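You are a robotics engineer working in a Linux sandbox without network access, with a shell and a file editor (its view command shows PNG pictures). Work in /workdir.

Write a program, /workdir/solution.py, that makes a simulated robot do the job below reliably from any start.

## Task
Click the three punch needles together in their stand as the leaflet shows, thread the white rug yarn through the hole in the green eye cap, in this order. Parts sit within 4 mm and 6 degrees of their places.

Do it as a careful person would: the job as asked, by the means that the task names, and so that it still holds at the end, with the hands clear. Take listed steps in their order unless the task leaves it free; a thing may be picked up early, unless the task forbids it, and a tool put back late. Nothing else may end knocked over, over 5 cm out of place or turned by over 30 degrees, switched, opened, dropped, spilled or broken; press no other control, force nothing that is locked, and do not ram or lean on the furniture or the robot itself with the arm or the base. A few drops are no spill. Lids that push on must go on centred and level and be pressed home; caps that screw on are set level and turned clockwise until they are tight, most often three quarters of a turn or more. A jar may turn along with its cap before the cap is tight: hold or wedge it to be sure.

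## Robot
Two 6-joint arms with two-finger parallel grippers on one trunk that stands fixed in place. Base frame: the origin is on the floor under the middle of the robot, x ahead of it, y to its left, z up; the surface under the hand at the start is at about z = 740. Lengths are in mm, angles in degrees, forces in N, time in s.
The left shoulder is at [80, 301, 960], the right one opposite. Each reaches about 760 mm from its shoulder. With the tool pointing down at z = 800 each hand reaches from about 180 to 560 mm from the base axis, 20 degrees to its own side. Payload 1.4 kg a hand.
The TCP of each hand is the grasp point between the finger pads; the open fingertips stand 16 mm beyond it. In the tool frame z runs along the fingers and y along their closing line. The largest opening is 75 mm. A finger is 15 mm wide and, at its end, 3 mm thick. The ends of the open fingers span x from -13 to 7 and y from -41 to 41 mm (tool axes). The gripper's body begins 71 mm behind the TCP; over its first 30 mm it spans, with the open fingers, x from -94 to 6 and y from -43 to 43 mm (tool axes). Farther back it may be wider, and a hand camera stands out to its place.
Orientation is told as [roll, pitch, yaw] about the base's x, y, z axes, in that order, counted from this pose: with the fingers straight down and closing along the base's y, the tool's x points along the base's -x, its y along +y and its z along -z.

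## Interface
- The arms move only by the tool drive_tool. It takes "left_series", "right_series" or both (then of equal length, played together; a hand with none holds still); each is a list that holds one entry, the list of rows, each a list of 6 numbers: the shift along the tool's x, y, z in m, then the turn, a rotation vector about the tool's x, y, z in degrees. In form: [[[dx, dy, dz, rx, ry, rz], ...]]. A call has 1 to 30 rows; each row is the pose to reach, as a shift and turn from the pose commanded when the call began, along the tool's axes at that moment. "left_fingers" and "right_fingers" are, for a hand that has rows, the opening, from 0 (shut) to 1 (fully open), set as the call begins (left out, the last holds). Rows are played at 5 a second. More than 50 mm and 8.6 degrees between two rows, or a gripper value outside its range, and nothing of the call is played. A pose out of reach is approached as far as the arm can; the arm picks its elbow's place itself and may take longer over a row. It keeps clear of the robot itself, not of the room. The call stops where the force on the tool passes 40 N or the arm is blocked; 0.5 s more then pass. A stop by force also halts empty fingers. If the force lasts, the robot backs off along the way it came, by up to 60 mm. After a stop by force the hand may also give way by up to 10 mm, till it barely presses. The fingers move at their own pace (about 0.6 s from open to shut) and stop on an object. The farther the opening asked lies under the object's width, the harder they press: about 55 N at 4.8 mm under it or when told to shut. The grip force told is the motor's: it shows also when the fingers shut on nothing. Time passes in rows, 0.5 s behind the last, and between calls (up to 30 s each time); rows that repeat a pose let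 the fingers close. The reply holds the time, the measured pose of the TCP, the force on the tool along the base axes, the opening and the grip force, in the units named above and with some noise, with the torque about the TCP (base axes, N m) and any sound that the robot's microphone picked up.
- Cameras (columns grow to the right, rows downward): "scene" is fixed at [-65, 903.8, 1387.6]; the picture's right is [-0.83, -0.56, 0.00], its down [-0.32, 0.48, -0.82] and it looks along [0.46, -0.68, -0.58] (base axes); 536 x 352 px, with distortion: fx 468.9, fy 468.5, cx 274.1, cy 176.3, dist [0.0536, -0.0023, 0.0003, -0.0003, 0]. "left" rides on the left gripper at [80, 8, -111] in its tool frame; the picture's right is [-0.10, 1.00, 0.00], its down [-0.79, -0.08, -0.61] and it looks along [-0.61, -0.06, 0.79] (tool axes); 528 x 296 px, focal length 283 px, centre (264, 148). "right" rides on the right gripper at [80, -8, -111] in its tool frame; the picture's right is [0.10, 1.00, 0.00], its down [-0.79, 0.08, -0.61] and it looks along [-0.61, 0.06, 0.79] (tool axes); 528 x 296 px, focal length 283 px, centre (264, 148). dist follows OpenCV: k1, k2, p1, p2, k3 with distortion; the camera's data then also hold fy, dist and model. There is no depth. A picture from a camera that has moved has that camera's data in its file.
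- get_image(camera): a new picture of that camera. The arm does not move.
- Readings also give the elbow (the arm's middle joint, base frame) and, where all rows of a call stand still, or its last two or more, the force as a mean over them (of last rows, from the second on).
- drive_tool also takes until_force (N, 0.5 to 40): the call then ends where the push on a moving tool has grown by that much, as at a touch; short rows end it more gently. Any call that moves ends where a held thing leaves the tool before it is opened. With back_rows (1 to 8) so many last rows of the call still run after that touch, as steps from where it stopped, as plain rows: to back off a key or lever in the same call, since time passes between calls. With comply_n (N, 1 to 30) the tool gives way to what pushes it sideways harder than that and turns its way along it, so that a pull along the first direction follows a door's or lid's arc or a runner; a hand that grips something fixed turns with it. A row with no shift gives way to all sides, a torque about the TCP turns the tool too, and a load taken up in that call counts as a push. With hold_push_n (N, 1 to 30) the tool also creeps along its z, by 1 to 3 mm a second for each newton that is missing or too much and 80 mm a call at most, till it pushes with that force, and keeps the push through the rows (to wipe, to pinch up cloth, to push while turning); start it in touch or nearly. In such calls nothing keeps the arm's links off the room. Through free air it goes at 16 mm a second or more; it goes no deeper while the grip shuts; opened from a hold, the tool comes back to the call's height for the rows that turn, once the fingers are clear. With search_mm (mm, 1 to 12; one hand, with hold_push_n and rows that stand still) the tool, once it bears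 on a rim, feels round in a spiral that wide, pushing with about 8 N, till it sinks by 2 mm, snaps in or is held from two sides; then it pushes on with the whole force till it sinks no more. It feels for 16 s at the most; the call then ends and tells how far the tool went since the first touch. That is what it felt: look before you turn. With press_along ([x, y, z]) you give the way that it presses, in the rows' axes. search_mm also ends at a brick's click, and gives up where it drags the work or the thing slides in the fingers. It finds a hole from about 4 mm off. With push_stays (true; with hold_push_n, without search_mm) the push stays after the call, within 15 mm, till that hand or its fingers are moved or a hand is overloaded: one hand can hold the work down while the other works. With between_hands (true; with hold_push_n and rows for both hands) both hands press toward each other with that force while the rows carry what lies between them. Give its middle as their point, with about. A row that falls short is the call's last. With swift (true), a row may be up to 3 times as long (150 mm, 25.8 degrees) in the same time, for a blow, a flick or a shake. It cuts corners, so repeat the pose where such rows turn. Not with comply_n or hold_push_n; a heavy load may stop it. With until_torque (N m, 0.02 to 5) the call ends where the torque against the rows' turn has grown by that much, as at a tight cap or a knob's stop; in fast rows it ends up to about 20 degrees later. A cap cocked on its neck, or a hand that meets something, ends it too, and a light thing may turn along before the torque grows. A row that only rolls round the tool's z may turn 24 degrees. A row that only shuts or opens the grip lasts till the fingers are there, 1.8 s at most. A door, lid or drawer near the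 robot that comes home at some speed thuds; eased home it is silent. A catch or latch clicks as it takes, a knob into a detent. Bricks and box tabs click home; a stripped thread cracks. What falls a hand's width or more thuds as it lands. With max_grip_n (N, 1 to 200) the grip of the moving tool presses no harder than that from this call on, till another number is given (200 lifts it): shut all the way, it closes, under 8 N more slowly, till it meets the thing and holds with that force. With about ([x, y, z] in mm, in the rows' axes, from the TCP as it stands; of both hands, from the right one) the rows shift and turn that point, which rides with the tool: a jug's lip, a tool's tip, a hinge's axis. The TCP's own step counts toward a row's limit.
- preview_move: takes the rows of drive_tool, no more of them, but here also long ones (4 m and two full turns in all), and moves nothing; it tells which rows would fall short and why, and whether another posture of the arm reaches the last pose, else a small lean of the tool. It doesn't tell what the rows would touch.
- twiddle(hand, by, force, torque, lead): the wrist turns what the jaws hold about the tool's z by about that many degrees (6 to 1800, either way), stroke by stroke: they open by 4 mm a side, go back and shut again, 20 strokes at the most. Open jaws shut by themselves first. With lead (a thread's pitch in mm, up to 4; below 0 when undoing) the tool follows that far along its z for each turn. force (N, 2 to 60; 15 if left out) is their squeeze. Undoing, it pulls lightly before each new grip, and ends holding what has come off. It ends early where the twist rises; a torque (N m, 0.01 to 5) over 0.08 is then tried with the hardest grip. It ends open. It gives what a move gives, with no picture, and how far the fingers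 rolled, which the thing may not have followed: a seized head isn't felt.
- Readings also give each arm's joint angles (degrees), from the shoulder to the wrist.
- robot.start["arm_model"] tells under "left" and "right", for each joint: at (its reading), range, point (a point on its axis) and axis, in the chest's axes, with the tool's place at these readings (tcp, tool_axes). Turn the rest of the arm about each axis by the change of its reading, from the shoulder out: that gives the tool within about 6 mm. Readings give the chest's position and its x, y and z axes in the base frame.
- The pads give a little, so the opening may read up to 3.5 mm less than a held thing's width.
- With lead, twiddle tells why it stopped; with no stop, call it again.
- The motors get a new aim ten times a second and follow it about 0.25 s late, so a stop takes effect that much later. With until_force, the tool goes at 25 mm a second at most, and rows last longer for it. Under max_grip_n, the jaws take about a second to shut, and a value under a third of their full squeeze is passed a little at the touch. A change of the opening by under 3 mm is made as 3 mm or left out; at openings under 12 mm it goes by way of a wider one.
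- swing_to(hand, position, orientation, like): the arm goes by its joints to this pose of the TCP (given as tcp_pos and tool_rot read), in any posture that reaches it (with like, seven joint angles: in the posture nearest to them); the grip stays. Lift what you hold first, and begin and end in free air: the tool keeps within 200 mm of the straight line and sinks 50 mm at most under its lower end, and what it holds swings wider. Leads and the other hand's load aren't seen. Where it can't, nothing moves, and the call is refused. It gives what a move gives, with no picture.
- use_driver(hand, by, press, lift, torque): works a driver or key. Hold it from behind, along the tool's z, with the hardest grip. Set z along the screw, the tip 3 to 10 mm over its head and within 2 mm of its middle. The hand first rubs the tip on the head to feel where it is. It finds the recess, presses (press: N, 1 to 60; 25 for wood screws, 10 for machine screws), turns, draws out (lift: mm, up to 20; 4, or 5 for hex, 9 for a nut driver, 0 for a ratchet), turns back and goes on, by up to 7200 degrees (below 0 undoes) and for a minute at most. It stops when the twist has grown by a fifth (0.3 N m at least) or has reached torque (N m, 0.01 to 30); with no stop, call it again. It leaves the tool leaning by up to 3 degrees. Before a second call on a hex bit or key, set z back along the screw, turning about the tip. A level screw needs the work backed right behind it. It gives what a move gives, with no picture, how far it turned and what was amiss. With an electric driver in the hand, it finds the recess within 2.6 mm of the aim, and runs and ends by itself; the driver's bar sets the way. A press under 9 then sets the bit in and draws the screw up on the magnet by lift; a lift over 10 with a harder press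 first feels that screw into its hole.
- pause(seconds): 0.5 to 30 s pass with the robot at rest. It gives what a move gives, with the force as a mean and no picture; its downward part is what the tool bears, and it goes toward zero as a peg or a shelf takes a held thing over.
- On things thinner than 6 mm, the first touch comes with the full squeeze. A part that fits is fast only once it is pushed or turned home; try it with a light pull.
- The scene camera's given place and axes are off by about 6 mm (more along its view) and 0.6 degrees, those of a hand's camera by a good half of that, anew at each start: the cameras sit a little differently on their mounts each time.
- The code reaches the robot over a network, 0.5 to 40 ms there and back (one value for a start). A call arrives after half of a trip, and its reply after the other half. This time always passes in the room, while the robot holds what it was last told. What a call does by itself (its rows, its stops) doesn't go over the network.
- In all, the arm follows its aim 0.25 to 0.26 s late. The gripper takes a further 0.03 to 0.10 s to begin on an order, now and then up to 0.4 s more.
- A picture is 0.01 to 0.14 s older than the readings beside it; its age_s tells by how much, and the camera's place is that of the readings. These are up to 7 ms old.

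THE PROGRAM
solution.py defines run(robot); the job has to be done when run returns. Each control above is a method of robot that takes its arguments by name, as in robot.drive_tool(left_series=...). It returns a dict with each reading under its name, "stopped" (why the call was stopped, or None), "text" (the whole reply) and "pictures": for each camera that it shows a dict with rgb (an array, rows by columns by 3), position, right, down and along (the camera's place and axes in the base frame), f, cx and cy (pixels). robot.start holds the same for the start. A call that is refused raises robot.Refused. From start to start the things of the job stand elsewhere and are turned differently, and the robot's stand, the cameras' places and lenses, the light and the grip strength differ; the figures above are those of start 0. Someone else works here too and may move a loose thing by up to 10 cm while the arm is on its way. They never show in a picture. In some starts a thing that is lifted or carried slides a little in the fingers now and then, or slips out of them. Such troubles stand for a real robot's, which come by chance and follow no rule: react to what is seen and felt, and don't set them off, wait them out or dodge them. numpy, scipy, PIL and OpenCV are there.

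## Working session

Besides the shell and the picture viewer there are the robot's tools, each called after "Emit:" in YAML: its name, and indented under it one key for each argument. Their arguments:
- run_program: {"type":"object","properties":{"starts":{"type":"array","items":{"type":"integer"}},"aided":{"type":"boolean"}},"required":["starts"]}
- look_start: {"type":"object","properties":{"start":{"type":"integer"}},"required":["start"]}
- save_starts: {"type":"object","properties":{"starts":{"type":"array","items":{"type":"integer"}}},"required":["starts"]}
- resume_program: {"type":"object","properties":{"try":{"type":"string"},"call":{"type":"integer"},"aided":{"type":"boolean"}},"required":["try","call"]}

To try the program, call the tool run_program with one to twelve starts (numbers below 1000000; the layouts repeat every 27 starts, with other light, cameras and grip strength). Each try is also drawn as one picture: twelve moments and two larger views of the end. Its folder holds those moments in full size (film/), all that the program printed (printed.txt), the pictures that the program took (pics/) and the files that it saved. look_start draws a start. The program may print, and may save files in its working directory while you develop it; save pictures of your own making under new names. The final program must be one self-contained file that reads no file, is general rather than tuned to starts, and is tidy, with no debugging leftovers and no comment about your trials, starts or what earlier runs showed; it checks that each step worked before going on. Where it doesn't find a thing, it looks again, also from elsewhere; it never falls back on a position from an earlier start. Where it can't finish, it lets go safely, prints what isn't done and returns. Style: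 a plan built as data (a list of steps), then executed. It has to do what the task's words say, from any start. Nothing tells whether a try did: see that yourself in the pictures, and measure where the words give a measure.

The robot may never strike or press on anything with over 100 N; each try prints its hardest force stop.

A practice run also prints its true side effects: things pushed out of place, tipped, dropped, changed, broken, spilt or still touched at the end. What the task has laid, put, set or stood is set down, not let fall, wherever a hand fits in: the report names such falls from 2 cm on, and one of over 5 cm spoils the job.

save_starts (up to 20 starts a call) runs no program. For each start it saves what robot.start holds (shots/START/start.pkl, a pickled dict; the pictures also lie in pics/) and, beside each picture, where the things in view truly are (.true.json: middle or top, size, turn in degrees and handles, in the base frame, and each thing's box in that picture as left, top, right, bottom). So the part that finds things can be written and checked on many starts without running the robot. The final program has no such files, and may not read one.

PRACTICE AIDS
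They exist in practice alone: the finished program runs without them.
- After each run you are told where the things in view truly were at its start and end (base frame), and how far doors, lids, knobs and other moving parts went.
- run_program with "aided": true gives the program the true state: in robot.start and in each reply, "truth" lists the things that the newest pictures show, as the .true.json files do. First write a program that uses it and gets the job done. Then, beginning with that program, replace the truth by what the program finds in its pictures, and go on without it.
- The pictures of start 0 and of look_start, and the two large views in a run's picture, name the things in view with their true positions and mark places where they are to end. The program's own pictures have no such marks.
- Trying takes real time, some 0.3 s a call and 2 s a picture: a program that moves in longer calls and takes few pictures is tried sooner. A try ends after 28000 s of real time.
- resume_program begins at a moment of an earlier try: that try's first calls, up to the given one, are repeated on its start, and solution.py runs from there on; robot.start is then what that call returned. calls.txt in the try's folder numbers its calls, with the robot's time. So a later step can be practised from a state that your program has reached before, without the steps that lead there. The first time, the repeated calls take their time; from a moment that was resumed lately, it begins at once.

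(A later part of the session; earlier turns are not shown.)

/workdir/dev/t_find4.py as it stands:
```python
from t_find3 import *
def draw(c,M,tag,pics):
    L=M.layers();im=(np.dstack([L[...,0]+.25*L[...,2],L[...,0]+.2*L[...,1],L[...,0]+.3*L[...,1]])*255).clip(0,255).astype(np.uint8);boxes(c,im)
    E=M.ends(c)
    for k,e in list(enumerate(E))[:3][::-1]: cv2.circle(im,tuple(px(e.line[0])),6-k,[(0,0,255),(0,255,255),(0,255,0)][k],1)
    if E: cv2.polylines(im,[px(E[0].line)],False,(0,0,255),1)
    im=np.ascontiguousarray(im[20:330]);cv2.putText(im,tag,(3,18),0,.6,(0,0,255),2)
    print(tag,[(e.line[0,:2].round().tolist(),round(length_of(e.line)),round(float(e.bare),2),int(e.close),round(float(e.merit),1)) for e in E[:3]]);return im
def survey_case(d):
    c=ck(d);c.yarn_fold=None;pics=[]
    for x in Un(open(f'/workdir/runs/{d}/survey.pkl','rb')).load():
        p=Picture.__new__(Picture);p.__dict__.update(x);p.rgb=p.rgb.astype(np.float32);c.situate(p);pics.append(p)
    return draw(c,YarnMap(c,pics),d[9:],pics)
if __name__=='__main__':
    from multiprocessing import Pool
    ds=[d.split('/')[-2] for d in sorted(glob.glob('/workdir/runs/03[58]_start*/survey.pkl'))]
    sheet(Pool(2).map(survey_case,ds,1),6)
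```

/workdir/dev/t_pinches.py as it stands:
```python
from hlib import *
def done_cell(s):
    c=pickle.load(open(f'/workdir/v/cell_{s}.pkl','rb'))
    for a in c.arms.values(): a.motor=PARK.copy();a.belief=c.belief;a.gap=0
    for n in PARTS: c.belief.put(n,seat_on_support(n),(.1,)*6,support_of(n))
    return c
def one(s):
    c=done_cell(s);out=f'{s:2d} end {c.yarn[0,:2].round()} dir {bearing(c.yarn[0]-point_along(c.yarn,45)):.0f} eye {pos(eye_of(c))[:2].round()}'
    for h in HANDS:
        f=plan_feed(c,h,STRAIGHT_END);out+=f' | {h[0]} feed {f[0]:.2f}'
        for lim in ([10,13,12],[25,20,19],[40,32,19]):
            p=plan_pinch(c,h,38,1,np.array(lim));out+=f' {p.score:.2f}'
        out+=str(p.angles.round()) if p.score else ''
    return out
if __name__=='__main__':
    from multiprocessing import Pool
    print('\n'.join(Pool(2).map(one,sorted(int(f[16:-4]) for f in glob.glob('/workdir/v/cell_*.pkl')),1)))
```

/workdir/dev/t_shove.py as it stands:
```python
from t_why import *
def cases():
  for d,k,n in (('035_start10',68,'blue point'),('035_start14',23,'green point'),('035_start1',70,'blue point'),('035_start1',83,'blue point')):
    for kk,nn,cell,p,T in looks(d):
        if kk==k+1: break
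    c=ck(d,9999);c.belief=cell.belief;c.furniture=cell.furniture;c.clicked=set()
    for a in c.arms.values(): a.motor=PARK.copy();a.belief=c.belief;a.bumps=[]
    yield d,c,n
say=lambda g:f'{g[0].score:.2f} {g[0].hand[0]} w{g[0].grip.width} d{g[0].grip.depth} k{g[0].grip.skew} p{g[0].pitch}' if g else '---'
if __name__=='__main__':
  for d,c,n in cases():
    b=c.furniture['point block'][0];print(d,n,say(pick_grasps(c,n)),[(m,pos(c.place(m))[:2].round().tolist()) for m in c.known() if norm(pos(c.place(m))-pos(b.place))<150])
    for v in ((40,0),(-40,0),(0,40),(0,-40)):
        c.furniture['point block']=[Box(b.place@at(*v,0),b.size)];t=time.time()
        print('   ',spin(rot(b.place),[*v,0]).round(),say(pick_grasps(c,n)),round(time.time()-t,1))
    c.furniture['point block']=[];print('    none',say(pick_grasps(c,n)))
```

```bash
cd /workdir && cat src/pd*.py dev/smoke.py dev/full.py
```

```text
# ---------------------------------------------------------------- the plan


@dataclass
class Step:
    words: str
    action: callable
    subject: str = None  # when this is undone, so is the step
    arguments: tuple = ()
    stage: str = ""  # within a stage, the steps on one subject need not wait for those on another
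    vital: bool = True  # the later steps cannot do without it
    tries: int = 6
    failures: int = 0
    done: bool = False


def finish(cell):
    for hand in HANDS:
        cell.park(hand)


def make_plan(cell):
    """The leaflet's steps, each for the three needles, the hardest to get at first; then the yarn."""
    def remoteness(colour):
        return carry(cell.place("stand"), [*HOLES[colour], 0])[0] + 40 * (colour == "blue")

    def squaring(name, subject, stage=""):
        return Step(f"turn the eye of the {name} across the stand", square_eye, subject, (name,), stage, vital=False, tries=2)

    plan, colours = [Step("find the stand", find_stand, "stand")], sorted(COLOURS, key=remoteness, reverse=True)
    for kind in KINDS:
        if kind == "handle":
            loose = [(f"{colours[k]} handle", colours[:k]) for k in (1, 2)] + [(f"{colour} cap", colours) for colour in colours]
            plan += [Step(f"lay the {name} handy", make_handy, None, (name, before), vital=False, tries=2) for name, before in loose]
        for name in (f"{colour} {kind}" for colour in colours):
            plan.append(Step(f"put the {name} in its place", set_in_place, name, (name,), kind))
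            if kind != "point":
                plan.append(Step(f"click the {name} home", click, name, (name,), kind, vital=False, tries=4))
            if kind == "cap":
                plan.append(squaring(name, name, kind))
    return plan + [Step("take the end of the yarn", take_yarn, "yarn"),
                   Step("push the yarn into the green eye", feed_yarn, "yarn"),
                   Step("draw the yarn through the green eye", draw_yarn, "yarn"),
                   *(squaring(f"{colour} cap", "yarn") for colour in COLOURS),
                   Step("see that the yarn stays in the green eye", check_yarn, "yarn"),
                   Step("take the hands away", finish)]


def put_aside(cell, name):
    """Lay a held part down wherever it can be taken again."""
    hand = cell.parent(name)
    check_hold(cell, name)
    places, scores = relay_places(cell, name, seat_table(cell, name))
    for height in (0, 5, 12):
        score, place = plan_laying(cell, hand, name, cell.belief.relative(name), 0, shifted(places, height * UP), scores)
        if score > 0:
            return lay_down(cell, name, place)
    raise Trouble(f"there is no place to lay the {name}")


def back_off(cell, hand):
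    """Lift a hand out from among the things; an empty one close to the other arm goes the way that parts them most."""
    arm, other = cell.arms[hand], cell.arm_shapes(OTHER[hand])
    ways = np.array([HOVER * UP, HOVER / 3 * UP])
    if cell.is_empty(hand) and clearance(*cell.arm_balls(hand, arm.q, cell.hand_balls(hand)), other).min() < 40:
        ways = unit(cell.rng.normal(size=(150, 3)) + 0.5 * UP) * HOVER
        q = arm.joints_for(shifted(arm.tool, np.array([0.15, 0.5, 1])[:, None, None] * ways))
        ways = ways[np.argsort(-np.nan_to_num(cell.room(hand, q, cell.obstacles(hand), reach=60).sum(0), nan=-999))]
    elif pos(arm.tool)[2] > STAND_TOP + 150:
        return
    for way in ways[joint_room(arm.joints_for(shifted(arm.tool, ways))) > 0][:1]:
        arm.slide(shifted(arm.tool, way), pace=8)


def clear_hand(cell, hand):
    """Leave a hand empty and out of the way, with what it held laid down."""
    arm = cell.arms[hand]
    if cell.is_empty(hand):
        if np.abs(arm.q - PARK).max() < 3:
            return
        if arm.opening == 0 and arm.gap > 2:
            arm.set_fingers(arm.gap + 16)
    elif cell.yarn_hand == hand:
        if cell.threaded is not None:
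            return leave_yarn(cell, hand)
        if norm(carry(arm.tool, cell.held) - pos(eye_of(cell))).min() < 10:
            arm.slide(arm.tool @ at(*(cell.held[0] - cell.held[-1])), pace=5)
    back_off(cell, hand)
    for name in cell.held_by(hand):
        put_aside(cell, name)
    if cell.yarn_hand == hand:
        lay_yarn(cell)
    cell.park(hand)


def recover(cell):
    """Clear both hands, trying again where that goes wrong itself."""
    for hand in sorted(HANDS, key=cell.is_empty, reverse=True) * 3:
        try:
            clear_hand(cell, hand)
        except (Trouble, cell.robot.Refused) as trouble:
            print(f"While clearing the {hand} hand: {trouble}")


def next_step(plan):
    """The first step that is not done; one that has failed twice lets the others of its stage go first."""
    waiting = [step for step in plan if not step.done and (step.vital or step.failures < step.tries)]
    ready = [step for k, step in enumerate(waiting) if k == 0 or step.stage and step.stage == waiting[0].stage
             and all(earlier.subject != step.subject for earlier in waiting[:k])]
    return min(ready, key=lambda step: step.failures // 2, default=None)


def execute(cell, plan):
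    """Do the steps, until none is left or a vital one keeps failing; tells whether none is left."""
    while step := next_step(plan):
        if step.failures >= step.tries:
            return False
        try:
            if step.failures and step.action is set_in_place:
                check_support(cell, step.subject)
            step.action(cell, *step.arguments)
            step.done = True
        except (Trouble, cell.robot.Refused) as trouble:
            print(f"Could not {step.words}: {trouble}")
            step.failures += 1
            recover(cell)
            undone = ["yarn", *(name for name in PARTS if not cell.is_seated(name))] + ["stand"] * (cell.stand_misses > 0)
            for other in plan:
                other.done &= other.subject not in undone
    return True


def run(robot):
    cell = Cell(robot)
    plan = [Step("look the table over", survey)]
    if execute(cell, plan):
        plan += make_plan(cell)
        execute(cell, plan)
    for step in plan:
        if not step.done:
            print(f"Not done: {step.words}")
from t_pinches import *
import t_shove,N,copy
for k,n,c0,P,T in looks('037_start26'): break
def send(a,aims,**o):
    a.aim=aims[-1].copy();a.motor=a.aim-np.clip(a.aim-a.motor,-DEAD_BAND,DEAD_BAND);a.force=np.zeros(3);a.snaps+=1
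    for k,v in o.items():
        if k.endswith('fingers'): a.gap=v*75 if v or a.grip is None else a.grip.width
def snap(c,h):
    p=copy.copy(P);p.camera=h;p.maps={};p.gap,p.postures=c.arms[h].gap,c.postures;c.situate(p);return p
def look(c,h,new_hold=False):
    p=snap(c,h);p.found={n:0 for n in c.known()};p.missed=[];return p
Arm.send=send;Cell.look=look
def strands_of(c): c.strands=c.yarn[:30].copy()
N.find_yarn=strands_of;N.locate=lambda c,n:None;N.read_eye=lambda *a:True
le=N.level_end;N.level_end=lambda c,p:(le(c,p),STRAIGHT_END)[1];he=N.held_end;N.held_end=lambda c,p,e:(he(c,p,e),STRAIGHT_END)[1]
def prep(c):
    c.__dict__.update(shoved=False,clicked=set(),yarn_hand=None,threaded=None,held=None,stand_misses=0,rng=np.random.default_rng(0))
    for a in c.arms.values(): a.aim=a.motor.copy();a.grip=None;a.bumps=[];a.slack=np.zeros(6);a.force=np.zeros(3);a.opening=a.gap;a.snaps=0
    return c
if __name__=='__main__':
    c=prep(done_cell(int(sys.argv[1])));t=time.time()
    take_yarn(c);print(c.pinch,time.time()-t)
    lay_yarn(c);print(c.yarn[0],time.time()-t)
    take_yarn(c);print(c.pinch,time.time()-t)
    feed_yarn(c);print(c.threaded,time.time()-t)
    for d,c,n in t_shove.cases():
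        prep(c)
        try: take_to_seat(c,n)
        except Trouble as e: print(e)
        print(d,c.shoved,c.is_seated(n),time.time()-t)
def show_line(cell,pics,lines,tag,centre):
    ims=[]
    for p in pics:
        u=np.round(np.clip(p.project(centre),0,p.size)).astype(int);h=int(np.clip(55*p.f[0]/norm(p.local(centre)),30,130));s=270/(2*h)
        im=cv2.copyMakeBorder(p.rgb.clip(0,255).astype(np.uint8)[...,::-1],300,300,300,300,0)
        im=cv2.resize(im[u[1]+300-h:u[1]+300+h,u[0]+300-h:u[0]+300+h],(270,270),interpolation=cv2.INTER_CUBIC)
        for P,c in zip(lines,((0,0,255),(255,0,0))):
            for v in p.project(P[::2]): cv2.circle(im,tuple(int(x) for x in np.round(np.clip((v-u+h+.5)*s-.5,-999,999))),1,c,-1)
        ims.append(im)
    SHOT[0]+=1;cv2.imwrite(f'y{SHOT[0]:03d}_{tag}.jpg',np.hstack(ims))
CELL=[None]
def yarn_truth(cell):
    t=truth_of(cell,'white rug yarn');c=truth_of(cell,'green cap')
    return '' if not(t and c) else f"capyaw {c['yaw']:.0f} tip {np.round(np.array(t['corners'][2])-c['centre'])}" if 'corners' in t else ''
def instrument():
    g=globals()
    trace_all([n for n in ['survey','locate','confirm_part','note_parts','read_eye','close_on','pick','lay_down','seat','check_place','make_handy','set_in_place','click','plan_press','square_eye','eye_error','find_yarn','hand_over','take_end','pinch_yarn','lay_yarn','take_yarn','feed_yarn','draw_yarn','leave_yarn','hanging_end','recover','put_aside','find_stand','check_yarn','check_support','shove_block','make_room'] if n in g])
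    def after(name,fn):
        old=g[name]
        def new(*a,**k):
            r=old(*a,**k);fn(r,*a);return r
        g[name]=new
    ind=lambda *a:log('  '*DEPTH[0],*a)
    def held(r,cell,pics,*a):
        L=carry(cell.arms[cell.yarn_hand].tool,r);show_line(cell,pics,[L],'held',L[len(L)//2])
        ind(f'held {SHOT[0]} {length_of(r):.0f}mm',r[[0,len(r)//2,-1]].round(1).tolist(),'in eye frame',carry(inverse(eye_of(cell)),L[[0,-1]]).round(1).tolist(),yarn_truth(cell))
    after('held_end',held)
    after('level_end',lambda r,cell,p:held(r,cell,[p]))
    after('plan_shove',lambda r,cell,hand,way,m:ind('shove',hand,way.round(1),round(r[0],2)))
    def through(r,cell,pics):
        show_line(cell,pics,r or [],'through',pos(eye_of(cell)))
        ind(f'through {SHOT[0]}',r and [(round(length_of(x)),carry(inverse(eye_of(cell)),x[-1]).round().tolist()) for x in r],yarn_truth(cell))
    after('through_eye',through)
    after('plan_feed',lambda r,cell,hand,held:ind('feed',hand,round(r[0],2),None if r[1] is None else ('out' if r[1]@eye_of(cell)[:3,0]>0 else 'in',round(angle_between(r[2][:,2],-UP)))))
    after('plan_take',lambda r,cell,hand,far,n=4000:n>2000 and ind('take',hand,round(r[0],2),carry(inverse(eye_of(cell))@r[1],YARN_PAD).round()))
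    after('plan_pull',lambda r,cell,hand,w:ind('pull',hand,round(w),carry(inverse(eye_of(cell))@r,YARN_PAD).round()))
    after('plan_pinch',lambda r,*a:r.score>0 and ind('pinch',r.hand,r.out,r.side,r.angles.round(),round(r.score,2)))
    after('eye_error',lambda r,cell,n:ind('eye error',round(r,1)))
    after('best_direct',lambda r,*a:ind('direct',r.hand,r.pitch,r.roll,round(r.score,2)))
    after('find_yarn',lambda r,cell:ind('yarn end',cell.yarn[0].round(),'dir',round(bearing(cell.yarn[0]-point_along(cell.yarn,40))),'len',round(length_of(cell.yarn))))
    cal=g['calibrate']
    def calibrate(cell,pics):
        keep=[dict(p.__dict__,rgb=p.rgb.astype(np.float16),maps={}) for p in pics];pickle.dump(keep,open('survey.pkl','wb'));del keep
        cal(cell,pics);log('known',len(cell.known()),'missing',set(THINGS)-set(cell.known()),'furniture',list(cell.furniture),np.round(getattr(cell,'fits',0),2),'yarn',None if cell.yarn is None else (cell.yarn[0].round(),round(length_of(cell.yarn))))
    g['calibrate']=calibrate
    def stepped(fn):
        def call(cell,*a):
            if cell.robot.n>CAP: raise RuntimeError('cap')
            checkpoint(cell,f'{cell.robot.n:04d}',[(s.words,s.done,s.failures) for s in PLANNED[0]]);return fn(cell,*a)
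        return call
    for n in ('make_handy','set_in_place','click','square_eye','take_yarn','feed_yarn','draw_yarn','check_yarn'): g[n]=stepped(g[n])
    ex=g['execute']
    def execute(cell,plan): PLANNED[0]=plan;CELL[0]=cell;return ex(cell,plan)
    g['execute']=execute
CAP=1150;PLANNED=[[]];real_run=run
def print(*a):
    if not a[0].startswith('Not done'): log('PRINT',*a)
def resume_point(robot):
    import glob
    best=[]
    for d in RESUMES:
        times={int(l.split()[0]):float(l.split()[1]) for l in open(f'/workdir/runs/{d}/calls.txt') if l[0].isdigit()}
        best+=[(abs(times.get(int(f[-8:-4]),-99)-robot.start['time']),f) for f in glob.glob(f'/workdir/runs/{d}/ck_*.pkl')]
    log('resume',min(best));return min(best)[1]
def run(robot):
    import builtins
    robot=Recorder(robot);instrument();t=time.process_time();robot.last=robot.start
    try:
        if robot.start['time']>1:
            path=resume_point(robot);cell,done=restore(robot,path)
            old=not hasattr(cell,'clicked')
            if old:
                first=pickle.load(open(path[:path.rindex('/')]+'/rec.pkl','rb'))[2]['pictures']
                cell.__dict__.update(held=None,threaded=None,pinch=None,yarn_hand=None,clicked={n for n in PARTS if cell.is_seated(n)},gains={h:white_balance(Picture(first[h],h).rgb) for h in HANDS})
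            plan=[Step("look the table over",survey,done=True)]+make_plan(cell)
            if old:
                for s in plan: s.done=s.subject!='yarn' and s.action is not finish
            else:
                for s,(w,d,f) in zip(plan,done): s.done=d and w==s.words
            FIX(cell,plan);execute(cell,plan)
        else: real_run(robot)
    except Exception: log(traceback.format_exc());builtins.print(traceback.format_exc()[-300:])
    left=[s.words for s in PLANNED[0] if not s.done]
    msg=f'END calls {robot.n} cpu {time.process_time()-t:.0f} fails {sum(s.failures for s in PLANNED[0])} left {len(left)} {left[:1]}';log(msg);builtins.print(msg)
RESUMES=['035_start26','035_start20','035_start8','035_start16']
def FIX(cell,plan): pass
```

```bash
cd /workdir && cat src/p9*.py src/pa*.py
```

```text
# ---------------------------------------------------------------- choosing how to take a part

FINGER_TIP = np.array([[5.6, 0, 15], [-8.1, 0, 15]])
CLEAR, HOVER = 22.0, 50.0  # so far up the fingers are off a lying part, and so far they wait over it
ROLLS = np.arange(0.0, 360, 10)
SHOVE, RUN_UP = 36.0, 12.0  # how far the point block may be pushed, and from how far the fingers set out to it


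@dataclass
class Grip:
    """How a kind of part is held."""
    width: float
    opening: float
    pad: tuple  # where its axis crosses the finger pads, in the tool frame
    middle: float  # the place on its axis that is held
    floor: float  # the fingertips stay above this place on its axis
    depth: float  # and reach at most so far past the axis when it lies on the table
    pitches: tuple  # angles between the fingers and its downward axis
    ahead: float = 0.0  # leaning fingers reach so much farther past its axis
    skew: float = 0.0  # degrees by which the fingers stand askew to it as it lies
    liking: float = 1.0
    spare: bool = False  # it serves only to move a lying part to a better place


PAD = (-1.3, 0, 10)
GRIPS = {"point": Grip(15.5, 34, (-1.3, 0, 10.5), 0, -5, 6.1, both_ways(0, 15, 30, 45, 50, 55, 60, 65, 75, 90)),
         "handle": Grip(19.6, 44, (-1.5, 0, 8), 1.5, -30, 9, both_ways(0, 30, 52, 60, 70, 80, 90)),
         "cap": Grip(24, 44, PAD, 0, -4.4, 20, both_ways(0, 10, 20, 30, 40, 50), ahead=3)}
PRESS_GRIPS = {"handle": Grip(23, 44, (-1.3, 0, 9), 35, 15, 20, both_ways(0, 10, 20, 30)),
               "cap": Grip(24, 44, PAD, 0, -4.4, 20, both_ways(0, 10, 20, 30))}
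SPARE_GRIPS = {
    kind: sorted((Grip(width, (width + 8) / math.cos(math.radians(skew)) + abs(skew) / 3.3, PAD, middle, -99, depth,
                       both_ways(43, 49, 56, 65, 77, 90, 103, 115, 124, 131, 137),
                       skew=skew, liking=liking * min(1, depth / 6) / (1 + abs(skew) / 40), spare=True)
                  for (width, middle, liking), depth, skew in itertools.product(places, depths, both_ways(0, 15, 30, 45))),
                 key=lambda grip: -grip.liking)
    for kind, places, depths in (("point", [(15.5, 0, 0.5), (3, -21, 0.4)], (6, 4, 3)),
                                 ("handle", [(19.6, 1.5, 0.5), (17, -17, 0.45), (17, 20, 0.45)], (8, 5, 3.3)), ("cap", [], ()))}
SEATED = {"point": 7, "handle": 52, "cap": 44.5}  # height of a part's origin over that of what it sits on


def hold_for(grip, pitch):
    """A part's pose in the tool frame when it is held at a pitch."""
    R = about(1, 180 + pitch)
    corners, past = FINGER_TIP - grip.pad, R[:, 0] * np.sign(R[2, 0])
    along = max(grip.middle, grip.floor - (corners @ R[:, 2]).min())
    back = max(0, (corners @ past).max() - grip.depth) * (abs(pitch) > 42) - grip.ahead * min(1, abs(pitch) / 30)
    return pose(R, grip.pad - along * R[:, 2] + back * past)


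def as_gripped(place, grip, roll):
    """The place that a part takes up in fingers that stand at a roll round it."""
    pivot = at(*carry(place, grip.middle * UP))
    return rolled(rolled(pivot, grip.skew) @ inverse(pivot) @ place, roll)


def support_of(name):
    part = PARTS[name]
    return {"point": "stand", "handle": f"{part.colour} point", "cap": f"{part.colour} handle"}[part.kind]


def seat_on_support(name):
    part = PARTS[name]
    return at(*(HOLES[part.colour] if part.kind == "point" else (0, 0)), SEATED[part.kind])


def seat_of(cell, name):
    """Where a part belongs, going by what is in place already."""
    support = support_of(name)
    placed = support == "stand" or support in cell.known() and cell.parent(support) == support_of(support)
    return (cell.place(support) if placed else seat_of(cell, support)) @ seat_on_support(name)


def ease(cell, hand, stations, opening, loose, firm=()):
    """From 0 (impossible) to 1, how easily a tool passes through each series of poses (station, series, 4, 4).

    It may come close to the firm shapes, whose places are well known, and keeps farther off the loose ones.
    """
    if not stations.size:
        return np.zeros(0)
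    q = cell.arms[hand].joints_for(stations)
    score = np.clip(joint_room(q).min(0) / 16 - 0.1, 0, 1) * (np.abs(np.diff(q, axis=0)).max((0, 2)) < 30)
    for bump in cell.arms[hand].bumps:
        offsets = offset_of(bump, stations)
        score /= 1 + 9 * ((norm(offsets[..., :3]) < 35) & (norm(offsets[..., 3:]) < 22)).any(0)
    balls = gripper_balls(hand, opening)
    wanted = np.concatenate([np.clip(2.4 - 0.08 * balls[:, 2], 1.2, 10), np.full(12, 20)])
    for postures in q:
        if (live := score > 0).any():
            rooms = cell.rooms(hand, postures[live], firm, balls, 21) / wanted
            score[live] = np.minimum(score[live], 1.4 * rooms.min(-1) - 0.4)
        if (live := score > 0).any():
            rooms = clearance(*cell.arm_balls(hand, postures[live], balls), loose, 26) / (wanted + 5)
            score[live] = np.minimum(score[live], rooms.min(-1) + 0.1)
    return np.maximum(score, 0)


def raised(tools, height):
    """Tool poses on the way up from others, which begins square to the closing line of the fingers."""
    jaws = rot(tools)[..., 1]
    return shifted(tools, min(height, CLEAR) * unit(UP - jaws * jaws[..., 2:]) + max(height - CLEAR, 0) * UP)


def from_above(tools):
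    return np.array([raised(tools, height) for height in (0, CLEAR, HOVER)])


@dataclass
class Grasp:
    hand: str
    grip: Grip
    pitch: float
    roll: float  # of the hand round the part's axis
    score: float


def seat_options(cell, hand, name, hold):
    """The ease of seating a held part at each roll."""
    tools = rolled(seat_of(cell, name), ROLLS) @ inverse(hold)
    return ease(cell, hand, from_above(tools), GRIPS[PARTS[name].kind].opening,
                cell.shapes([name, "stand"]), [cell.shape("stand")])


def pick_options(cell, hand, name, places, hold, opening, lean=30):
    """The ease of taking a part from each of some places, or of laying it there, with the jaws less than lean off level."""
    tools = places @ inverse(hold)
    scores = np.clip(1 - np.abs(tools[:, 2, 1]) / math.sin(math.radians(lean)), 0, 1)
    scores[scores > 0] *= ease(cell, hand, from_above(tools[scores > 0]), opening, cell.shapes([name]))
    return scores


def seat_table(cell, name):
    """For each hand and pitch, the ease of seating a part that was taken at each roll."""
    grip, table = GRIPS[PARTS[name].kind], {}
    for hand, pitch in itertools.product(HANDS, grip.pitches):
        scores = seat_options(cell, hand, name, hold_for(grip, pitch))
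        scores = np.minimum(scores, ndimage.uniform_filter1d(scores, 3, mode="wrap"))
        table[hand, pitch] = np.maximum(scores, np.roll(scores, len(ROLLS) // 2) if PARTS[name].kind == "cap" else scores.max())
    return table


def pick_grasps(cell, name):
    """The grasps by which a part can be taken from where it is, the easiest first."""
    kind, place, grasps = PARTS[name].kind, cell.place(name), []
    usual = [GRIPS[kind], replace(GRIPS[kind], opening=GRIPS[kind].width + 7, liking=0.4)]
    for grip in usual + (SPARE_GRIPS[kind] if abs(place[2, 2]) < 0.5 else []):
        if grip.spare and any(grasp.score > 0.6 * grip.liking for grasp in grasps):
            break
        rolls = np.arange(0.0, 360, 5) if grip.spare else ROLLS
        holds = np.array([hold_for(grip, pitch) for pitch in grip.pitches]).repeat(len(rolls), 0)
        pitches, rolls = np.repeat(grip.pitches, len(rolls)), np.tile(rolls, len(grip.pitches))
        for hand in HANDS:
            scores = pick_options(cell, hand, name, as_gripped(place, grip, rolls), holds, grip.opening, 60 if grip.spare else 30)
            scores *= grip.liking * (1 - np.abs(pitches) / 150 * (kind == "cap"))
            grasps += [Grasp(hand, grip, *values) for values in zip(pitches, rolls, scores) if values[-1] > 0]
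    return sorted(grasps, key=lambda grasp: -grasp.score)


def best_score(grasps):
    return grasps[0].score if grasps else 0


def both(first, second):
    """The ease of doing two things."""
    return np.minimum(first, second) + 0.2 * first * second


def best_direct(grasps, table):
    """The grasp that serves best both to pick a part up and to seat it."""
    def seating(grasp):
        return 0 if grasp.grip.spare else table[grasp.hand, grasp.pitch][round(grasp.roll / 10)]

    return max((replace(grasp, score=both(grasp.score, seating(grasp))) for grasp in grasps), key=lambda grasp: grasp.score)


def free_spots(cell, count, room, skip=()):
    """Random spots on the table, among the things of the job, with so much room round them."""
    low, high = cell.span
    spots = np.column_stack([cell.rng.uniform(low[:2], high[:2], (count, 2)), np.full(count, TABLE + 8)])
    return spots[clearance(spots, 0, cell.shapes(skip), room + 1) > room]


def relay_places(cell, name, table):
    """Free places on the table from which a part could be taken and seated, and how easily."""
    part, grip, places, scores = PARTS[name], GRIPS[PARTS[name].kind], [], []
    for hand in HANDS:
        pitches = [pitch for pitch in grip.pitches if (abs(pitch) >= 45) != (part.kind == "cap")]
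        for pitch in sorted(pitches, key=lambda pitch: -table[hand, pitch].max())[:4]:
            spots = free_spots(cell, 900, 20 - part.stages[0, 0], [name])
            if cell.yarn is not None:
                spots = spots[norm(spots[:, None] - cell.yarn[::3]).min(-1) > 55]
            rolls = cell.rng.choice(ROLLS if part.kind == "cap" else [90, 270], len(spots))
            places.append(lying(part, spots, cell.rng.uniform(0, 360, len(spots))))
            scores.append(both(pick_options(cell, hand, name, rolled(places[-1], rolls), hold_for(grip, pitch), grip.opening),
                               table[hand, pitch][np.round(rolls / 10).astype(int)]))
    return np.concatenate(places), np.concatenate(scores)


def plan_laying(cell, hand, name, hold, roll, places, scores):
    """The score and the pose of the best of some rated places for laying a part down that is held so."""
    best = np.argsort(-scores)[:400]
    rolls = np.array([roll, roll + 180] if PARTS[name].kind == "cap" else [90, 270])
    places = rolled(places[best, None], rolls).reshape(-1, 4, 4)
    scores = both(np.repeat(scores[best], 2) + 0.02, pick_options(cell, hand, name, places, hold, GRIPS[PARTS[name].kind].opening))
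    scores /= 1 + norm(pos(places) - pos(cell.place(name))) / 2500
    return scores.max(), places[scores.argmax()]


def plan_relay(cell, name, grasps, rated):
    """The best grasp for moving a part to one of some rated places, and that place."""
    offers, tried = [], set()
    for grasp in grasps:
        if (sort := (grasp.hand, grasp.pitch // 25, grasp.roll // 90)) not in tried and len(tried) < 10:
            tried.add(sort)
            score, place = plan_laying(cell, grasp.hand, name, hold_for(grasp.grip, grasp.pitch), grasp.roll, *rated)
            offers.append((replace(grasp, score=both(grasp.score, score)), place))
    return max(offers, key=lambda offer: offer[0].score)


def plan_shove(cell, hand, way, moved):
    """The ease of pushing the point block along one of its axes with shut fingers, and the pose in which they meet it."""
    block, count = cell.furniture["point block"][0], 3000
    face = (pos(block.place) - way * (np.abs(way @ rot(block.place)) @ block.size) / 2) * [1, 1, 0] + TABLE * UP
    attitudes = frame_along(cell.rng.normal(size=(count, 3)) * [0.7, 0.7, 0] - UP) @ about(2, cell.rng.uniform(0, 360, count))
    balls = carry(pose(attitudes, np.zeros(3)), gripper_balls(hand, 0)[:, :3])
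    heights = balls[..., 2] - balls[..., 2].min(-1, keepdims=True) + 9
    first = np.arange(count), np.argmax(balls @ way - 999 * (heights > block.size[2] + 5), -1)
    tools = pose(attitudes, face + heights[first][:, None] * UP - balls[first])
    scores = ease(cell, hand, from_above(shifted(tools, -RUN_UP * way)), 0, cell.shapes()) * np.clip(2 - heights[first] / 25, 0.3, 1)
    with cell.supposing([moved], "point block"):
        scores = np.minimum(scores, ease(cell, hand, from_above(shifted(tools, (SHOVE - RUN_UP) * way)), 0, cell.shapes()))
    return scores.max(), tools[scores.argmax()]


def plan_press(cell, name):
    """The grasp from above in which pressing down bends an arm least."""
    grip, place, grasps = PRESS_GRIPS[PARTS[name].kind], cell.place(name), []
    for hand, pitch in itertools.product(HANDS, grip.pitches):
        tools = rolled(place, ROLLS) @ inverse(hold_for(grip, pitch))
        scores = ease(cell, hand, from_above(tools), grip.opening, cell.shapes([name, "stand"]), [cell.shape("stand")])
        for roll, score, tool in zip(ROLLS[scores > 0], scores[scores > 0], tools[scores > 0]):
            bend = np.abs(jacobian(hand, cell.arms[hand].joints_for(tool))[2] / STIFFNESS)
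            grasps.append(Grasp(hand, grip, pitch, roll, score / (1 + 5 * norm(bend)) / (1 + abs(pitch) / 60)))
    if not grasps:
        raise Trouble(f"no hand can get over the {name}")
    return max(grasps, key=lambda grasp: grasp.score * cell.rng.uniform(0.9, 1))
# ---------------------------------------------------------------- taking, seating and clicking a part

PRESS_FORCES = (5, 9, 12, 15, 17, 19, 21, 24, 27, 30, 30)
EASY_ENOUGH = 0.22
SLIDING = (3.5, 0.1, 3.5, 0.3, 9, 0)  # mm and degrees by which a part may shift in the fingers


def read_eye(cell, name, hands=HANDS):
    """Look at a cap from above and turn its frame along the hole of its eye."""
    target = carry(cell.place(name), EYE_CENTRE * UP)
    picture = cell.view(target, (0, 40), hands, lambda sights: 1 / (1 + (angle_between(sights, -UP) / 12) ** 2))
    if name not in picture.found:
        return False
    cell.belief.roll(name, eye_roll(picture, cell.place(name), PARTS[name].colour))
    return True


def seen_in_place(cell, name):
    """Whether a part shows where it is believed to be, from any of a few sides."""
    target, rate = carry(cell.place(name), cell.thing(name).middles().mean(0)), lambda sights: 1
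    slants = (0, 45) if cell.parent(name) is None else (0, 30) if PARTS[name].kind == "point" else (48, 70)
    for _ in range(4):
        picture = cell.view(target, slants, rate=rate)
        if name in picture.found:
            return True
        rate = from_elsewhere(picture, target)
    return False


def check_place(cell, name):
    """Make sure by sight that a part is where it should be, and else give up its place."""
    if not seen_in_place(cell, name):
        cell.check_stand(2 if cell.parent(name) else math.inf)
        cell.forget(name)
        raise Trouble(f"the {name} is not where it should be")


def close_on(cell, name, grasp):
    """Come down round a part, looking at it on the way, and shut the fingers on it."""
    hand, arm, grip, hold = grasp.hand, cell.arms[grasp.hand], grasp.grip, hold_for(grasp.grip, grasp.pitch)

    def target(height):
        return raised(as_gripped(cell.place(name), grip, grasp.roll) @ inverse(hold), height)

    for checked in (False, True):
        cell.park(OTHER[hand])
        arm.set_fingers(grip.opening)
        cell.go(hand, arm.joints_for(target(HOVER)))
        missed = name in cell.look(hand).missed
        if checked or not (cell.stand_misses if cell.parent(name) else missed):
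            break
        check_place(cell, name)
    arm.slide(*[target(CLEAR)] * grip.spare, target(10))
    cell.look(hand)
    arm.slide(target(1), free=False)
    arm.settle(target(-1.5 * grip.spare), grip.pad, 1.0, give=3.5 + 1.5 * grip.spare)
    arm.grip = grip
    arm.set_fingers(0)
    arm.hold_still(2)
    if not max(grip.width - 3.5, 1) < arm.gap < grip.width + 1.5 + abs(grip.skew) / 3:
        arm.bumps.append(arm.tool)
        raise Trouble(f"the fingers did not shut on the {name}")


def let_go(cell, hand, opening):
    """Open a hand and lift it clear."""
    arm = cell.arms[hand]
    arm.set_fingers(opening)
    arm.slide(*from_above(arm.tool)[1:])


def check_hold(cell, name):
    """Make sure that a part is still in the fingers."""
    arm = cell.arms[cell.parent(name)]
    if arm.gap < arm.grip.width / 3:
        cell.forget(name)
        raise Trouble(f"the {name} slipped out of the fingers")
    cell.belief.loosen(name, (0.25, 0.02, 0.25, 0.05, 0.7, 0))


def pick(cell, name, grasp):
    arm = cell.arms[grasp.hand]
    close_on(cell, name, grasp)
    hold = inverse(arm.tool) @ as_gripped(cell.place(name), grasp.grip, grasp.roll)
    hold = pose(about(1, math.degrees(math.atan2(hold[0, 2], hold[2, 2]))), pos(hold) * [1, 0, 1])
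    cell.belief.put(name, hold, (1, 0.4, 1, 0.7, 3, 0.01), grasp.hand)
    cell.clicked.discard(name)
    arm.slide(shifted(arm.tool, HOVER * UP))
    check_hold(cell, name)
    cell.look(grasp.hand, new_hold=True)


def sink(arm, target, point, down_to):
    """Lower a point of the tool in short steps to a height over its target; gives the height that it got to."""
    for _ in range(14):
        height = -arm.miss(target(0), point)[2]
        if height < down_to or arm.force[2] > 7:
            break
        arm.creep(target(max(height - 2.5, down_to - 1.2)), point, rows=3)
    return height


def lay_down(cell, name, place):
    """Set a held part down on the table."""
    hand, part = cell.parent(name), PARTS[name]
    arm = cell.arms[hand]

    def target(height):
        return shifted(place @ inverse(cell.belief.relative(name)), height * UP)

    cell.go(hand, arm.joints_for(target(HOVER)))
    check_hold(cell, name)
    cell.look(hand)
    arm.slide(target(6))
    sink(arm, target, arm.grip.pad, 1.8)
    cell.belief.put(name, *resting(part, place))
    let_go(cell, hand, arm.grip.opening)


def bring_watcher(cell, hand, spot, lowered):
    """Have the other hand's camera look at a spot from the side, clear of a hand on its way down; gives the cameras."""
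    arm = cell.arms[hand]
    own = pos(arm.tool @ cell.belief.mounts[hand])
    keep_off = cell.arm_shapes(hand) + arm_shapes(hand, arm.joints_for(lowered), lowered, arm.grip.opening) + [Rod(own, spot, 0)]

    def rate(sights):
        return (0.3 + norm(np.cross(sights, unit(spot - own))) ** 2) * np.minimum(0.4 - sights[:, 2], 1)

    return [OTHER[hand], hand] if cell.bring_camera(spot, (35, 80), (OTHER[hand],), rate, keep_off) else [hand]


def seat(cell, name, roll):
    """Lower a held part onto what it belongs on, watched by the other hand's camera, and let go of it."""
    hand, part, support = cell.parent(name), PARTS[name], support_of(name)
    arm, watcher = cell.arms[hand], OTHER[hand]
    scores = seat_options(cell, hand, name, cell.belief.relative(name))
    scores = ndimage.uniform_filter1d(scores, 3, mode="wrap") * (scores > 0)
    roll = ROLLS[np.argmax(scores * (ROLLS % 180 == roll % 180) if part.kind == "cap" else scores)]
    enter, aim, enough = {"point": (NEEDLE[part.colour], 7, 14), "handle": (10, 2.2, 3.7), "cap": (7, 2.2, 3.7)}[part.kind]

    def target(height):
        return shifted(rolled(seat_of(cell, name), roll) @ inverse(cell.belief.relative(name)), height * UP)

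    def mouth():
        return carry(cell.belief.relative(name), [0, 0, part.stages[0, 0]])

    cell.go(hand, arm.joints_for(target(enter + 25)))
    for attempt in range(3):
        check_hold(cell, name)
        cell.look(hand)
        arm.slide(target(enter + 12))
        eyes = bring_watcher(cell, hand, carry(arm.tool, mouth()) - 6 * UP, target(0))
        pictures = [cell.look(eye) for eye in eyes]
        if attempt or not any(name in picture.found for picture in pictures[:1 if name in pictures[0].missed else 2]):
            cell.belief.loosen(name, SLIDING)
            if not any([name in cell.look(eye, new_hold=True).found for eye in eyes]):
                raise Trouble(f"the {name} does not sit in the fingers as it did")
        cell.check_stand()
        for _ in range(2):
            arm.settle(target(enter + 4), mouth(), 0.8)
            check_hold(cell, name)
            for eye in eyes:
                cell.look(eye)
        arm.settle(target(enter + 3), mouth(), 1.0)
        if part.kind == "point":
            arm.slide(target(enter - 7), free=False, pace=4)
            if -arm.miss(target(enter - 7), mouth())[2] < 4:
                arm.slide(target(8), free=False, pace=6)
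        if sink(arm, target, mouth(), aim) < enough:
            break
        arm.slide(target(enter + 15))
    else:
        raise Trouble(f"the {name} does not go on")
    check_hold(cell, name)
    arm.set_fingers(GRIPS[part.kind].opening)
    cell.belief.put(name, seat_on_support(name), (0.5, 0.5, 0.1 if part.kind == "point" else 1, 0.8, 0.8, 0.01), support)
    cell.park(watcher)
    arm.slide(shifted(arm.tool, HOVER * UP))


def make_handy(cell, name, colours):
    """Move a part to a better place while that is possible, if the needles of some colours would bar the way to it."""
    feet = [carry(cell.place("stand"), [*HOLES[colour], 0]) for colour in colours]
    needles = [Rod(foot, foot + 110 * UP, 14) for foot in feet]
    for _ in range(2):
        if name not in cell.known():
            locate(cell, name)
        with cell.supposing(needles):
            later = best_score(pick_grasps(cell, name))
        grasps = pick_grasps(cell, name) if later < EASY_ENOUGH else []
        if not grasps or grasps[0].score < 1.5 * later:
            return
        locate(cell, name)
        grasps, table = pick_grasps(cell, name), seat_table(cell, name)
        with cell.supposing(needles):
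            rated = relay_places(cell, name, table)
        if grasps and (relay := plan_relay(cell, name, grasps, rated))[0].score > later:
            pick(cell, name, relay[0])
            lay_down(cell, name, relay[1])


def found_on_seat(cell, name):
    """Whether a part sits where it belongs; one that was lost from sight near there is looked for again."""
    seat_spot = pos(seat_of(cell, name))
    if name not in cell.known() and norm(cell.last_seen.get(name, np.zeros(3)) - seat_spot) < 60:
        cell.belief.put(name, seat_on_support(name), (1.5, 1.5, 3, 3, 3, 0.01), support_of(name))
        if not seen_in_place(cell, name):
            cell.forget(name)
    return cell.is_seated(name)


def check_support(cell, name):
    """Make sure that what a part belongs on is still in its place."""
    if support_of(name) in PARTS and not found_on_seat(cell, name):
        check_place(cell, support_of(name))


def shove_block(cell, name, grasps):
    """Push the point block a little aside, once, if that makes a part beside it much easier to take; tells whether it did."""
    block, spot, present, offers = cell.furniture["point block"][0], pos(cell.place(name)), best_score(grasps), []
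    if cell.shoved or present > 0.15 or block.distance(spot) > 140 or spot[2] > TABLE + 30:
        return False
    corners = np.array(list(itertools.product(np.linspace(-0.5, 0.5, 25), np.linspace(-0.5, 0.5, 7), [-0.3]))) * block.size
    for way in np.vstack([rot(block.place).T[:2], -rot(block.place).T[:2]]):
        moved = Box(shifted(block.place, SHOVE * way), block.size)
        spots = carry(moved.place, corners)
        if clearance(spots[block.distance(spots) > 4], 0, cell.shapes(["point block"])).min() > 0:
            with cell.supposing([moved], "point block"):
                later = best_score(pick_grasps(cell, name))
            offers += [(*plan_shove(cell, hand, way, moved), later, hand, way, moved) for hand in HANDS if later > 2 * present]
    offers = [offer for offer in offers if offer[0] > 0.05]
    if not offers:
        return False
    _, tool, _, hand, way, moved = max(offers, key=lambda offer: both(2 * offer[0], offer[2]))
    arm = cell.arms[hand]
    cell.park(OTHER[hand])
    arm.set_fingers(0)
    cell.go(hand, arm.joints_for(raised(shifted(tool, -RUN_UP * way), HOVER)))
    cell.look(hand)
    arm.slide(*from_above(shifted(tool, -RUN_UP * way))[1::-1])
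    cell.shoved, cell.furniture["point block"] = True, [moved]
    arm.slide(shifted(tool, SHOVE * way), free=False, pace=4)
    arm.slide(*from_above(shifted(tool, (SHOVE - RUN_UP) * way)))
    return True


def take_to_seat(cell, name):
    """Take a part, if need be by way of a better place on the table, and seat it."""
    for relays_left in (2, 1, 0):
        locate(cell, name)
        if PARTS[name].kind == "cap":
            read_eye(cell, name)
        grasps, table = pick_grasps(cell, name), seat_table(cell, name)
        if shove_block(cell, name, grasps):
            locate(cell, name)
            grasps = pick_grasps(cell, name)
        if not grasps:
            raise Trouble(f"no hand can get at the {name}")
        grasp = best_direct(grasps, table)
        if grasp.score > EASY_ENOUGH or not relays_left:
            break
        carrier, place = plan_relay(cell, name, grasps, relay_places(cell, name, table))
        if carrier.score < 1.5 * grasp.score:
            break
        pick(cell, name, carrier)
        lay_down(cell, name, place)
    if grasp.score <= 0:
        raise Trouble(f"no hand can both take and seat the {name}")
    pick(cell, name, grasp)
    seat(cell, name, grasp.roll)


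def set_in_place(cell, name):
    if not found_on_seat(cell, name):
        take_to_seat(cell, name)
    check_place(cell, name)


def click(cell, name):
    """Press a part home until it is heard to snap in."""
    if name in cell.clicked:
        return
    grasp, grip = plan_press(cell, name), PRESS_GRIPS[PARTS[name].kind]
    arm = cell.arms[grasp.hand]
    close_on(cell, name, grasp)
    rest, goal, snaps = arm.aim.copy(), arm.tool, arm.snaps
    for force in PRESS_FORCES:
        arm.lean(force, goal, grip.pad)
        if arm.snaps > snaps:
            cell.clicked.add(name)
            break
    arm.send(np.linspace(arm.aim, rest, 6)[1:])
    let_go(cell, grasp.hand, grip.opening)
    cell.belief.put(name, seat_on_support(name), (0.2, 0.2, 0.2, 0.3, 0.3, 0.01), support_of(name))
    if name not in cell.clicked:
        check_place(cell, name)
        raise Trouble(f"the {name} did not click")


def eye_error(cell, name):
    """By how many degrees a cap's eye is turned from standing across the stand, as the middle one of three looks."""
    errors = []
    for _ in range(5):
        if len(errors) < 3 and read_eye(cell, name):
            errors.append(bearing(rot(cell.place(name))[:, 0]) - bearing(rot(cell.place("stand"))[:, 0]))
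    if not errors:
        check_place(cell, name)
        raise Trouble(f"the eye of the {name} cannot be made out")
    cell.belief.put(name, seat_on_support(name), (0.2, 0.2, 0.2, 0.3, 0.3, 0.01), support_of(name))
    return wrap(errors[0] + np.median(wrap(np.subtract(errors, errors[0]), 180)), 180)


def square_eye(cell, name):
    """Turn a needle by its cap until the eye stands as the leaflet shows it."""
    grip = PRESS_GRIPS["cap"]
    for allowed in (2.2, 2.2, 2.4, 2.6, 2.8, 3, 3.2, 3.5):
        error = eye_error(cell, name)
        if abs(error) < allowed:
            return
        grasp = plan_press(cell, name)
        arm = cell.arms[grasp.hand]
        close_on(cell, name, grasp)
        pivot = at(*carry(arm.tool, grip.pad))
        turns = np.linspace(0, -np.clip(error, -20, 20), 2 + int(min(abs(error), 20) / 5))[1:]
        for goal in rolled(pivot, turns) @ inverse(pivot) @ arm.tool:
            arm.creep(goal, grip.pad, rows=4)
        let_go(cell, grasp.hand, grip.opening)
    raise Trouble(f"the eye of the {name} does not come square")
```

```bash
cd /workdir && cat dev/t_find6.py; cat dev/ck.py; cat dev/t_pinches.py; cat dev/yl.sh
```

```text
from t_find4 import *
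from t_find import episodes
def one(a):
    d,k0=a;c0=ck(d);c0.yarn_fold=None;pics=[]
    for x in Un(open(f'/workdir/runs/{d}/survey.pkl','rb')).load():
        p=Picture.__new__(Picture);p.__dict__.update(x);p.rgb=p.rgb.astype(np.float32);c0.situate(p);pics.append(p)
    M=YarnMap(c0,pics);a=draw(c0,M,d[9:],pics)
    for k,n,c,p,T in looks(d):
        if k==k0:
            p.place=p.after;spot=p.on_level(np.array([[264.,148-70]]),YARN_LEVEL)[0];M.add(c,p,spot);b=draw(c,M,f'+{k}',pics)
    sys.stdout.flush();return cv2.resize(np.hstack([a[:200,50:240],b[:200,50:240]]),None,fx=1.6,fy=1.6)
if __name__=='__main__':
    from multiprocessing import Pool
    todo={}
    for e in episodes('038'): todo.setdefault(e[0],e[1][-1])
    sheet(Pool(2).map(one,list(todo.items()),1),3)
from looks import *
import glob,plot,os
def ck(d,n=None):
    fs=sorted(glob.glob(f'/workdir/runs/{d}/ck_*.pkl'));f=fs[0] if n is None else [x for x in fs if int(x[-8:-4])<=n][-1]
    return Un(open(f,'rb')).load()[1]
def plan_image(cell,pics,s=None):
    for p in pics: cell.situate(p)
    tot=w=0
    for p in pics:
        im,k=in_plan(p,p.rgb,TABLE+5);k=k**3;tot=tot+im*k[...,None];w=w+k[...,None]
    im=cv2.resize((tot/(w+1e-9)).clip(0,255).astype(np.uint8)[...,::-1],None,fx=1.5,fy=1.5)
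    px=lambda P:np.round(((np.asarray(P)[...,:2]-PLAN_CORNER)/PLAN_STEP+.5)*1.5).astype(np.int32)
    for n,shapes in list(cell.furniture.items())+[('stand',[cell.shape('stand')])]:
        for b in shapes:
            if isinstance(b,Box): cv2.polylines(im,[cv2.convexHull(px(carry(b.place,np.array(list(itertools.product((-.5,.5),repeat=3)))*b.size)))],True,{'leaflet':(255,0,0),'skein':(0,0,255),'point block':(0,160,0),'handle rest':(255,0,255)}.get(n,(0,255,255)),1)
    for n in cell.known():
        if n in PARTS: cv2.circle(im,tuple(px(pos(cell.place(n)))),9,(0,0,0),1)
    if cell.yarn is not None: cv2.polylines(im,[px(cell.yarn)],False,(0,0,255),1);cv2.circle(im,tuple(px(cell.yarn[0])),4,(255,0,0),1)
    im=np.ascontiguousarray(np.rot90(im[:,::1][::-1],1)[:, :])
    if s is not None: cv2.putText(im,str(s),(5,20),0,.7,(0,0,255),2)
    return im
def draw_boxes(cell,p,names=None,scale=1.5):
    im=cv2.resize(p.rgb.clip(0,255).astype(np.uint8)[...,::-1],None,fx=scale,fy=scale,interpolation=cv2.INTER_CUBIC)
    C=np.array(list(itertools.product((-.5,.5),repeat=3)))
    for n,shapes in cell.furniture.items():
        if names and n not in names: continue
        for b in shapes:
            if not isinstance(b,Box): continue
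            for a,c in itertools.combinations(C,2):
                if np.abs(a-c).sum()==1:
                    P=carry(b.place,np.linspace(a,c,80)*b.size);P=P[p.local(P)[:,2]>20]
                    for u in p.project(P): cv2.circle(im,tuple(int(x) for x in np.round(np.clip((u+.5)*scale-.5,-9999,9999))),1,{'leaflet':(255,0,0),'skein':(0,0,255),'point block':(0,160,0),'handle rest':(255,0,255)}.get(n,(0,255,255)),-1)
    return im
def edge_crop(cell,p,n,half=40,scale=4):
    T=cell.belief.place(n,p.postures);o=OTHER[p.camera]
    sh=[THINGS[x].shape(cell.belief.place(x,p.postures)) for x in cell.known() if x!=n]+cell.screens()+arm_shapes(o,p.postures[o],cell.arms[o].tool,cell.arms[o].gap)
    s=cell.sight(p,n,cell.belief.doubts(p,[n])[n],sh);T=p.place@s.relative;th=cell.thing(n)
    E=th.trace(p,T,2,sh);c=carry(T,th.middles().mean(0));u=np.round(p.project(c)).astype(int);im=crop(p,c,half,scale)
    px=lambda v:tuple(int(x) for x in np.round((v-u+half+.5)*scale-.5))
    own=[] if th.stages is None else [Lathe(T,th.stages+[.4,-.4,-.8])]
    for d in th.drums:
        P=carry(T,d.outline(carry(inverse(T),pos(p.place)))[0]);P=P[p.shows(P,3)];P=P[~hidden_by(sh+own,pos(p.place),P)]
        for v in p.project(P): cv2.circle(im,px(v),1,(0,0,255),-1)
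    for v,m in zip(p.project(carry(T,E.points)),E.misses(T)): cv2.circle(im,px(v),1,(0,255,0) if abs(m)<1.1 else (0,255,255),-1)
    cv2.putText(im,f'{s.hits}/{s.looked}',(3,14),0,.5,(255,255,255),1);return im
from hlib import *
def done_cell(s):
    c=pickle.load(open(f'/workdir/v/cell_{s}.pkl','rb'))
    for a in c.arms.values(): a.motor=PARK.copy();a.belief=c.belief;a.gap=0
    for n in PARTS: c.belief.put(n,seat_on_support(n),(.1,)*6,support_of(n))
    return c
def one(s):
    c=done_cell(s);out=f'{s:2d} end {c.yarn[0,:2].round()} dir {bearing(c.yarn[0]-point_along(c.yarn,45)):.0f} eye {pos(eye_of(c))[:2].round()}'
    for h in HANDS:
        f=plan_feed(c,h,STRAIGHT_END);out+=f' | {h[0]} feed {f[0]:.2f}'
        for lim in ([10,13,12],[25,20,19],[40,32,19]):
            p=plan_pinch(c,h,38,1,np.array(lim));out+=f' {p.score:.2f}'
        out+=str(p.angles.round()) if p.score else ''
    return out
if __name__=='__main__':
    from multiprocessing import Pool
    print('\n'.join(Pool(2).map(one,sorted(int(f[16:-4]) for f in glob.glob('/workdir/v/cell_*.pkl')),1)))
#!/bin/bash
# yarn log: run, from line, to line
sed -n "${2:-1},${3:-9999}p" /workdir/runs/$1/log.txt | grep -v "^ *fingers\|checkpoint\|look [0-9]\|^ *pinch \|>read_eye\|>eye_error\|>plan_press\|^ *->" | sed 's/in eye frame/E/; s/\.0\b//g' | cut -c1-${4:-170}
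```

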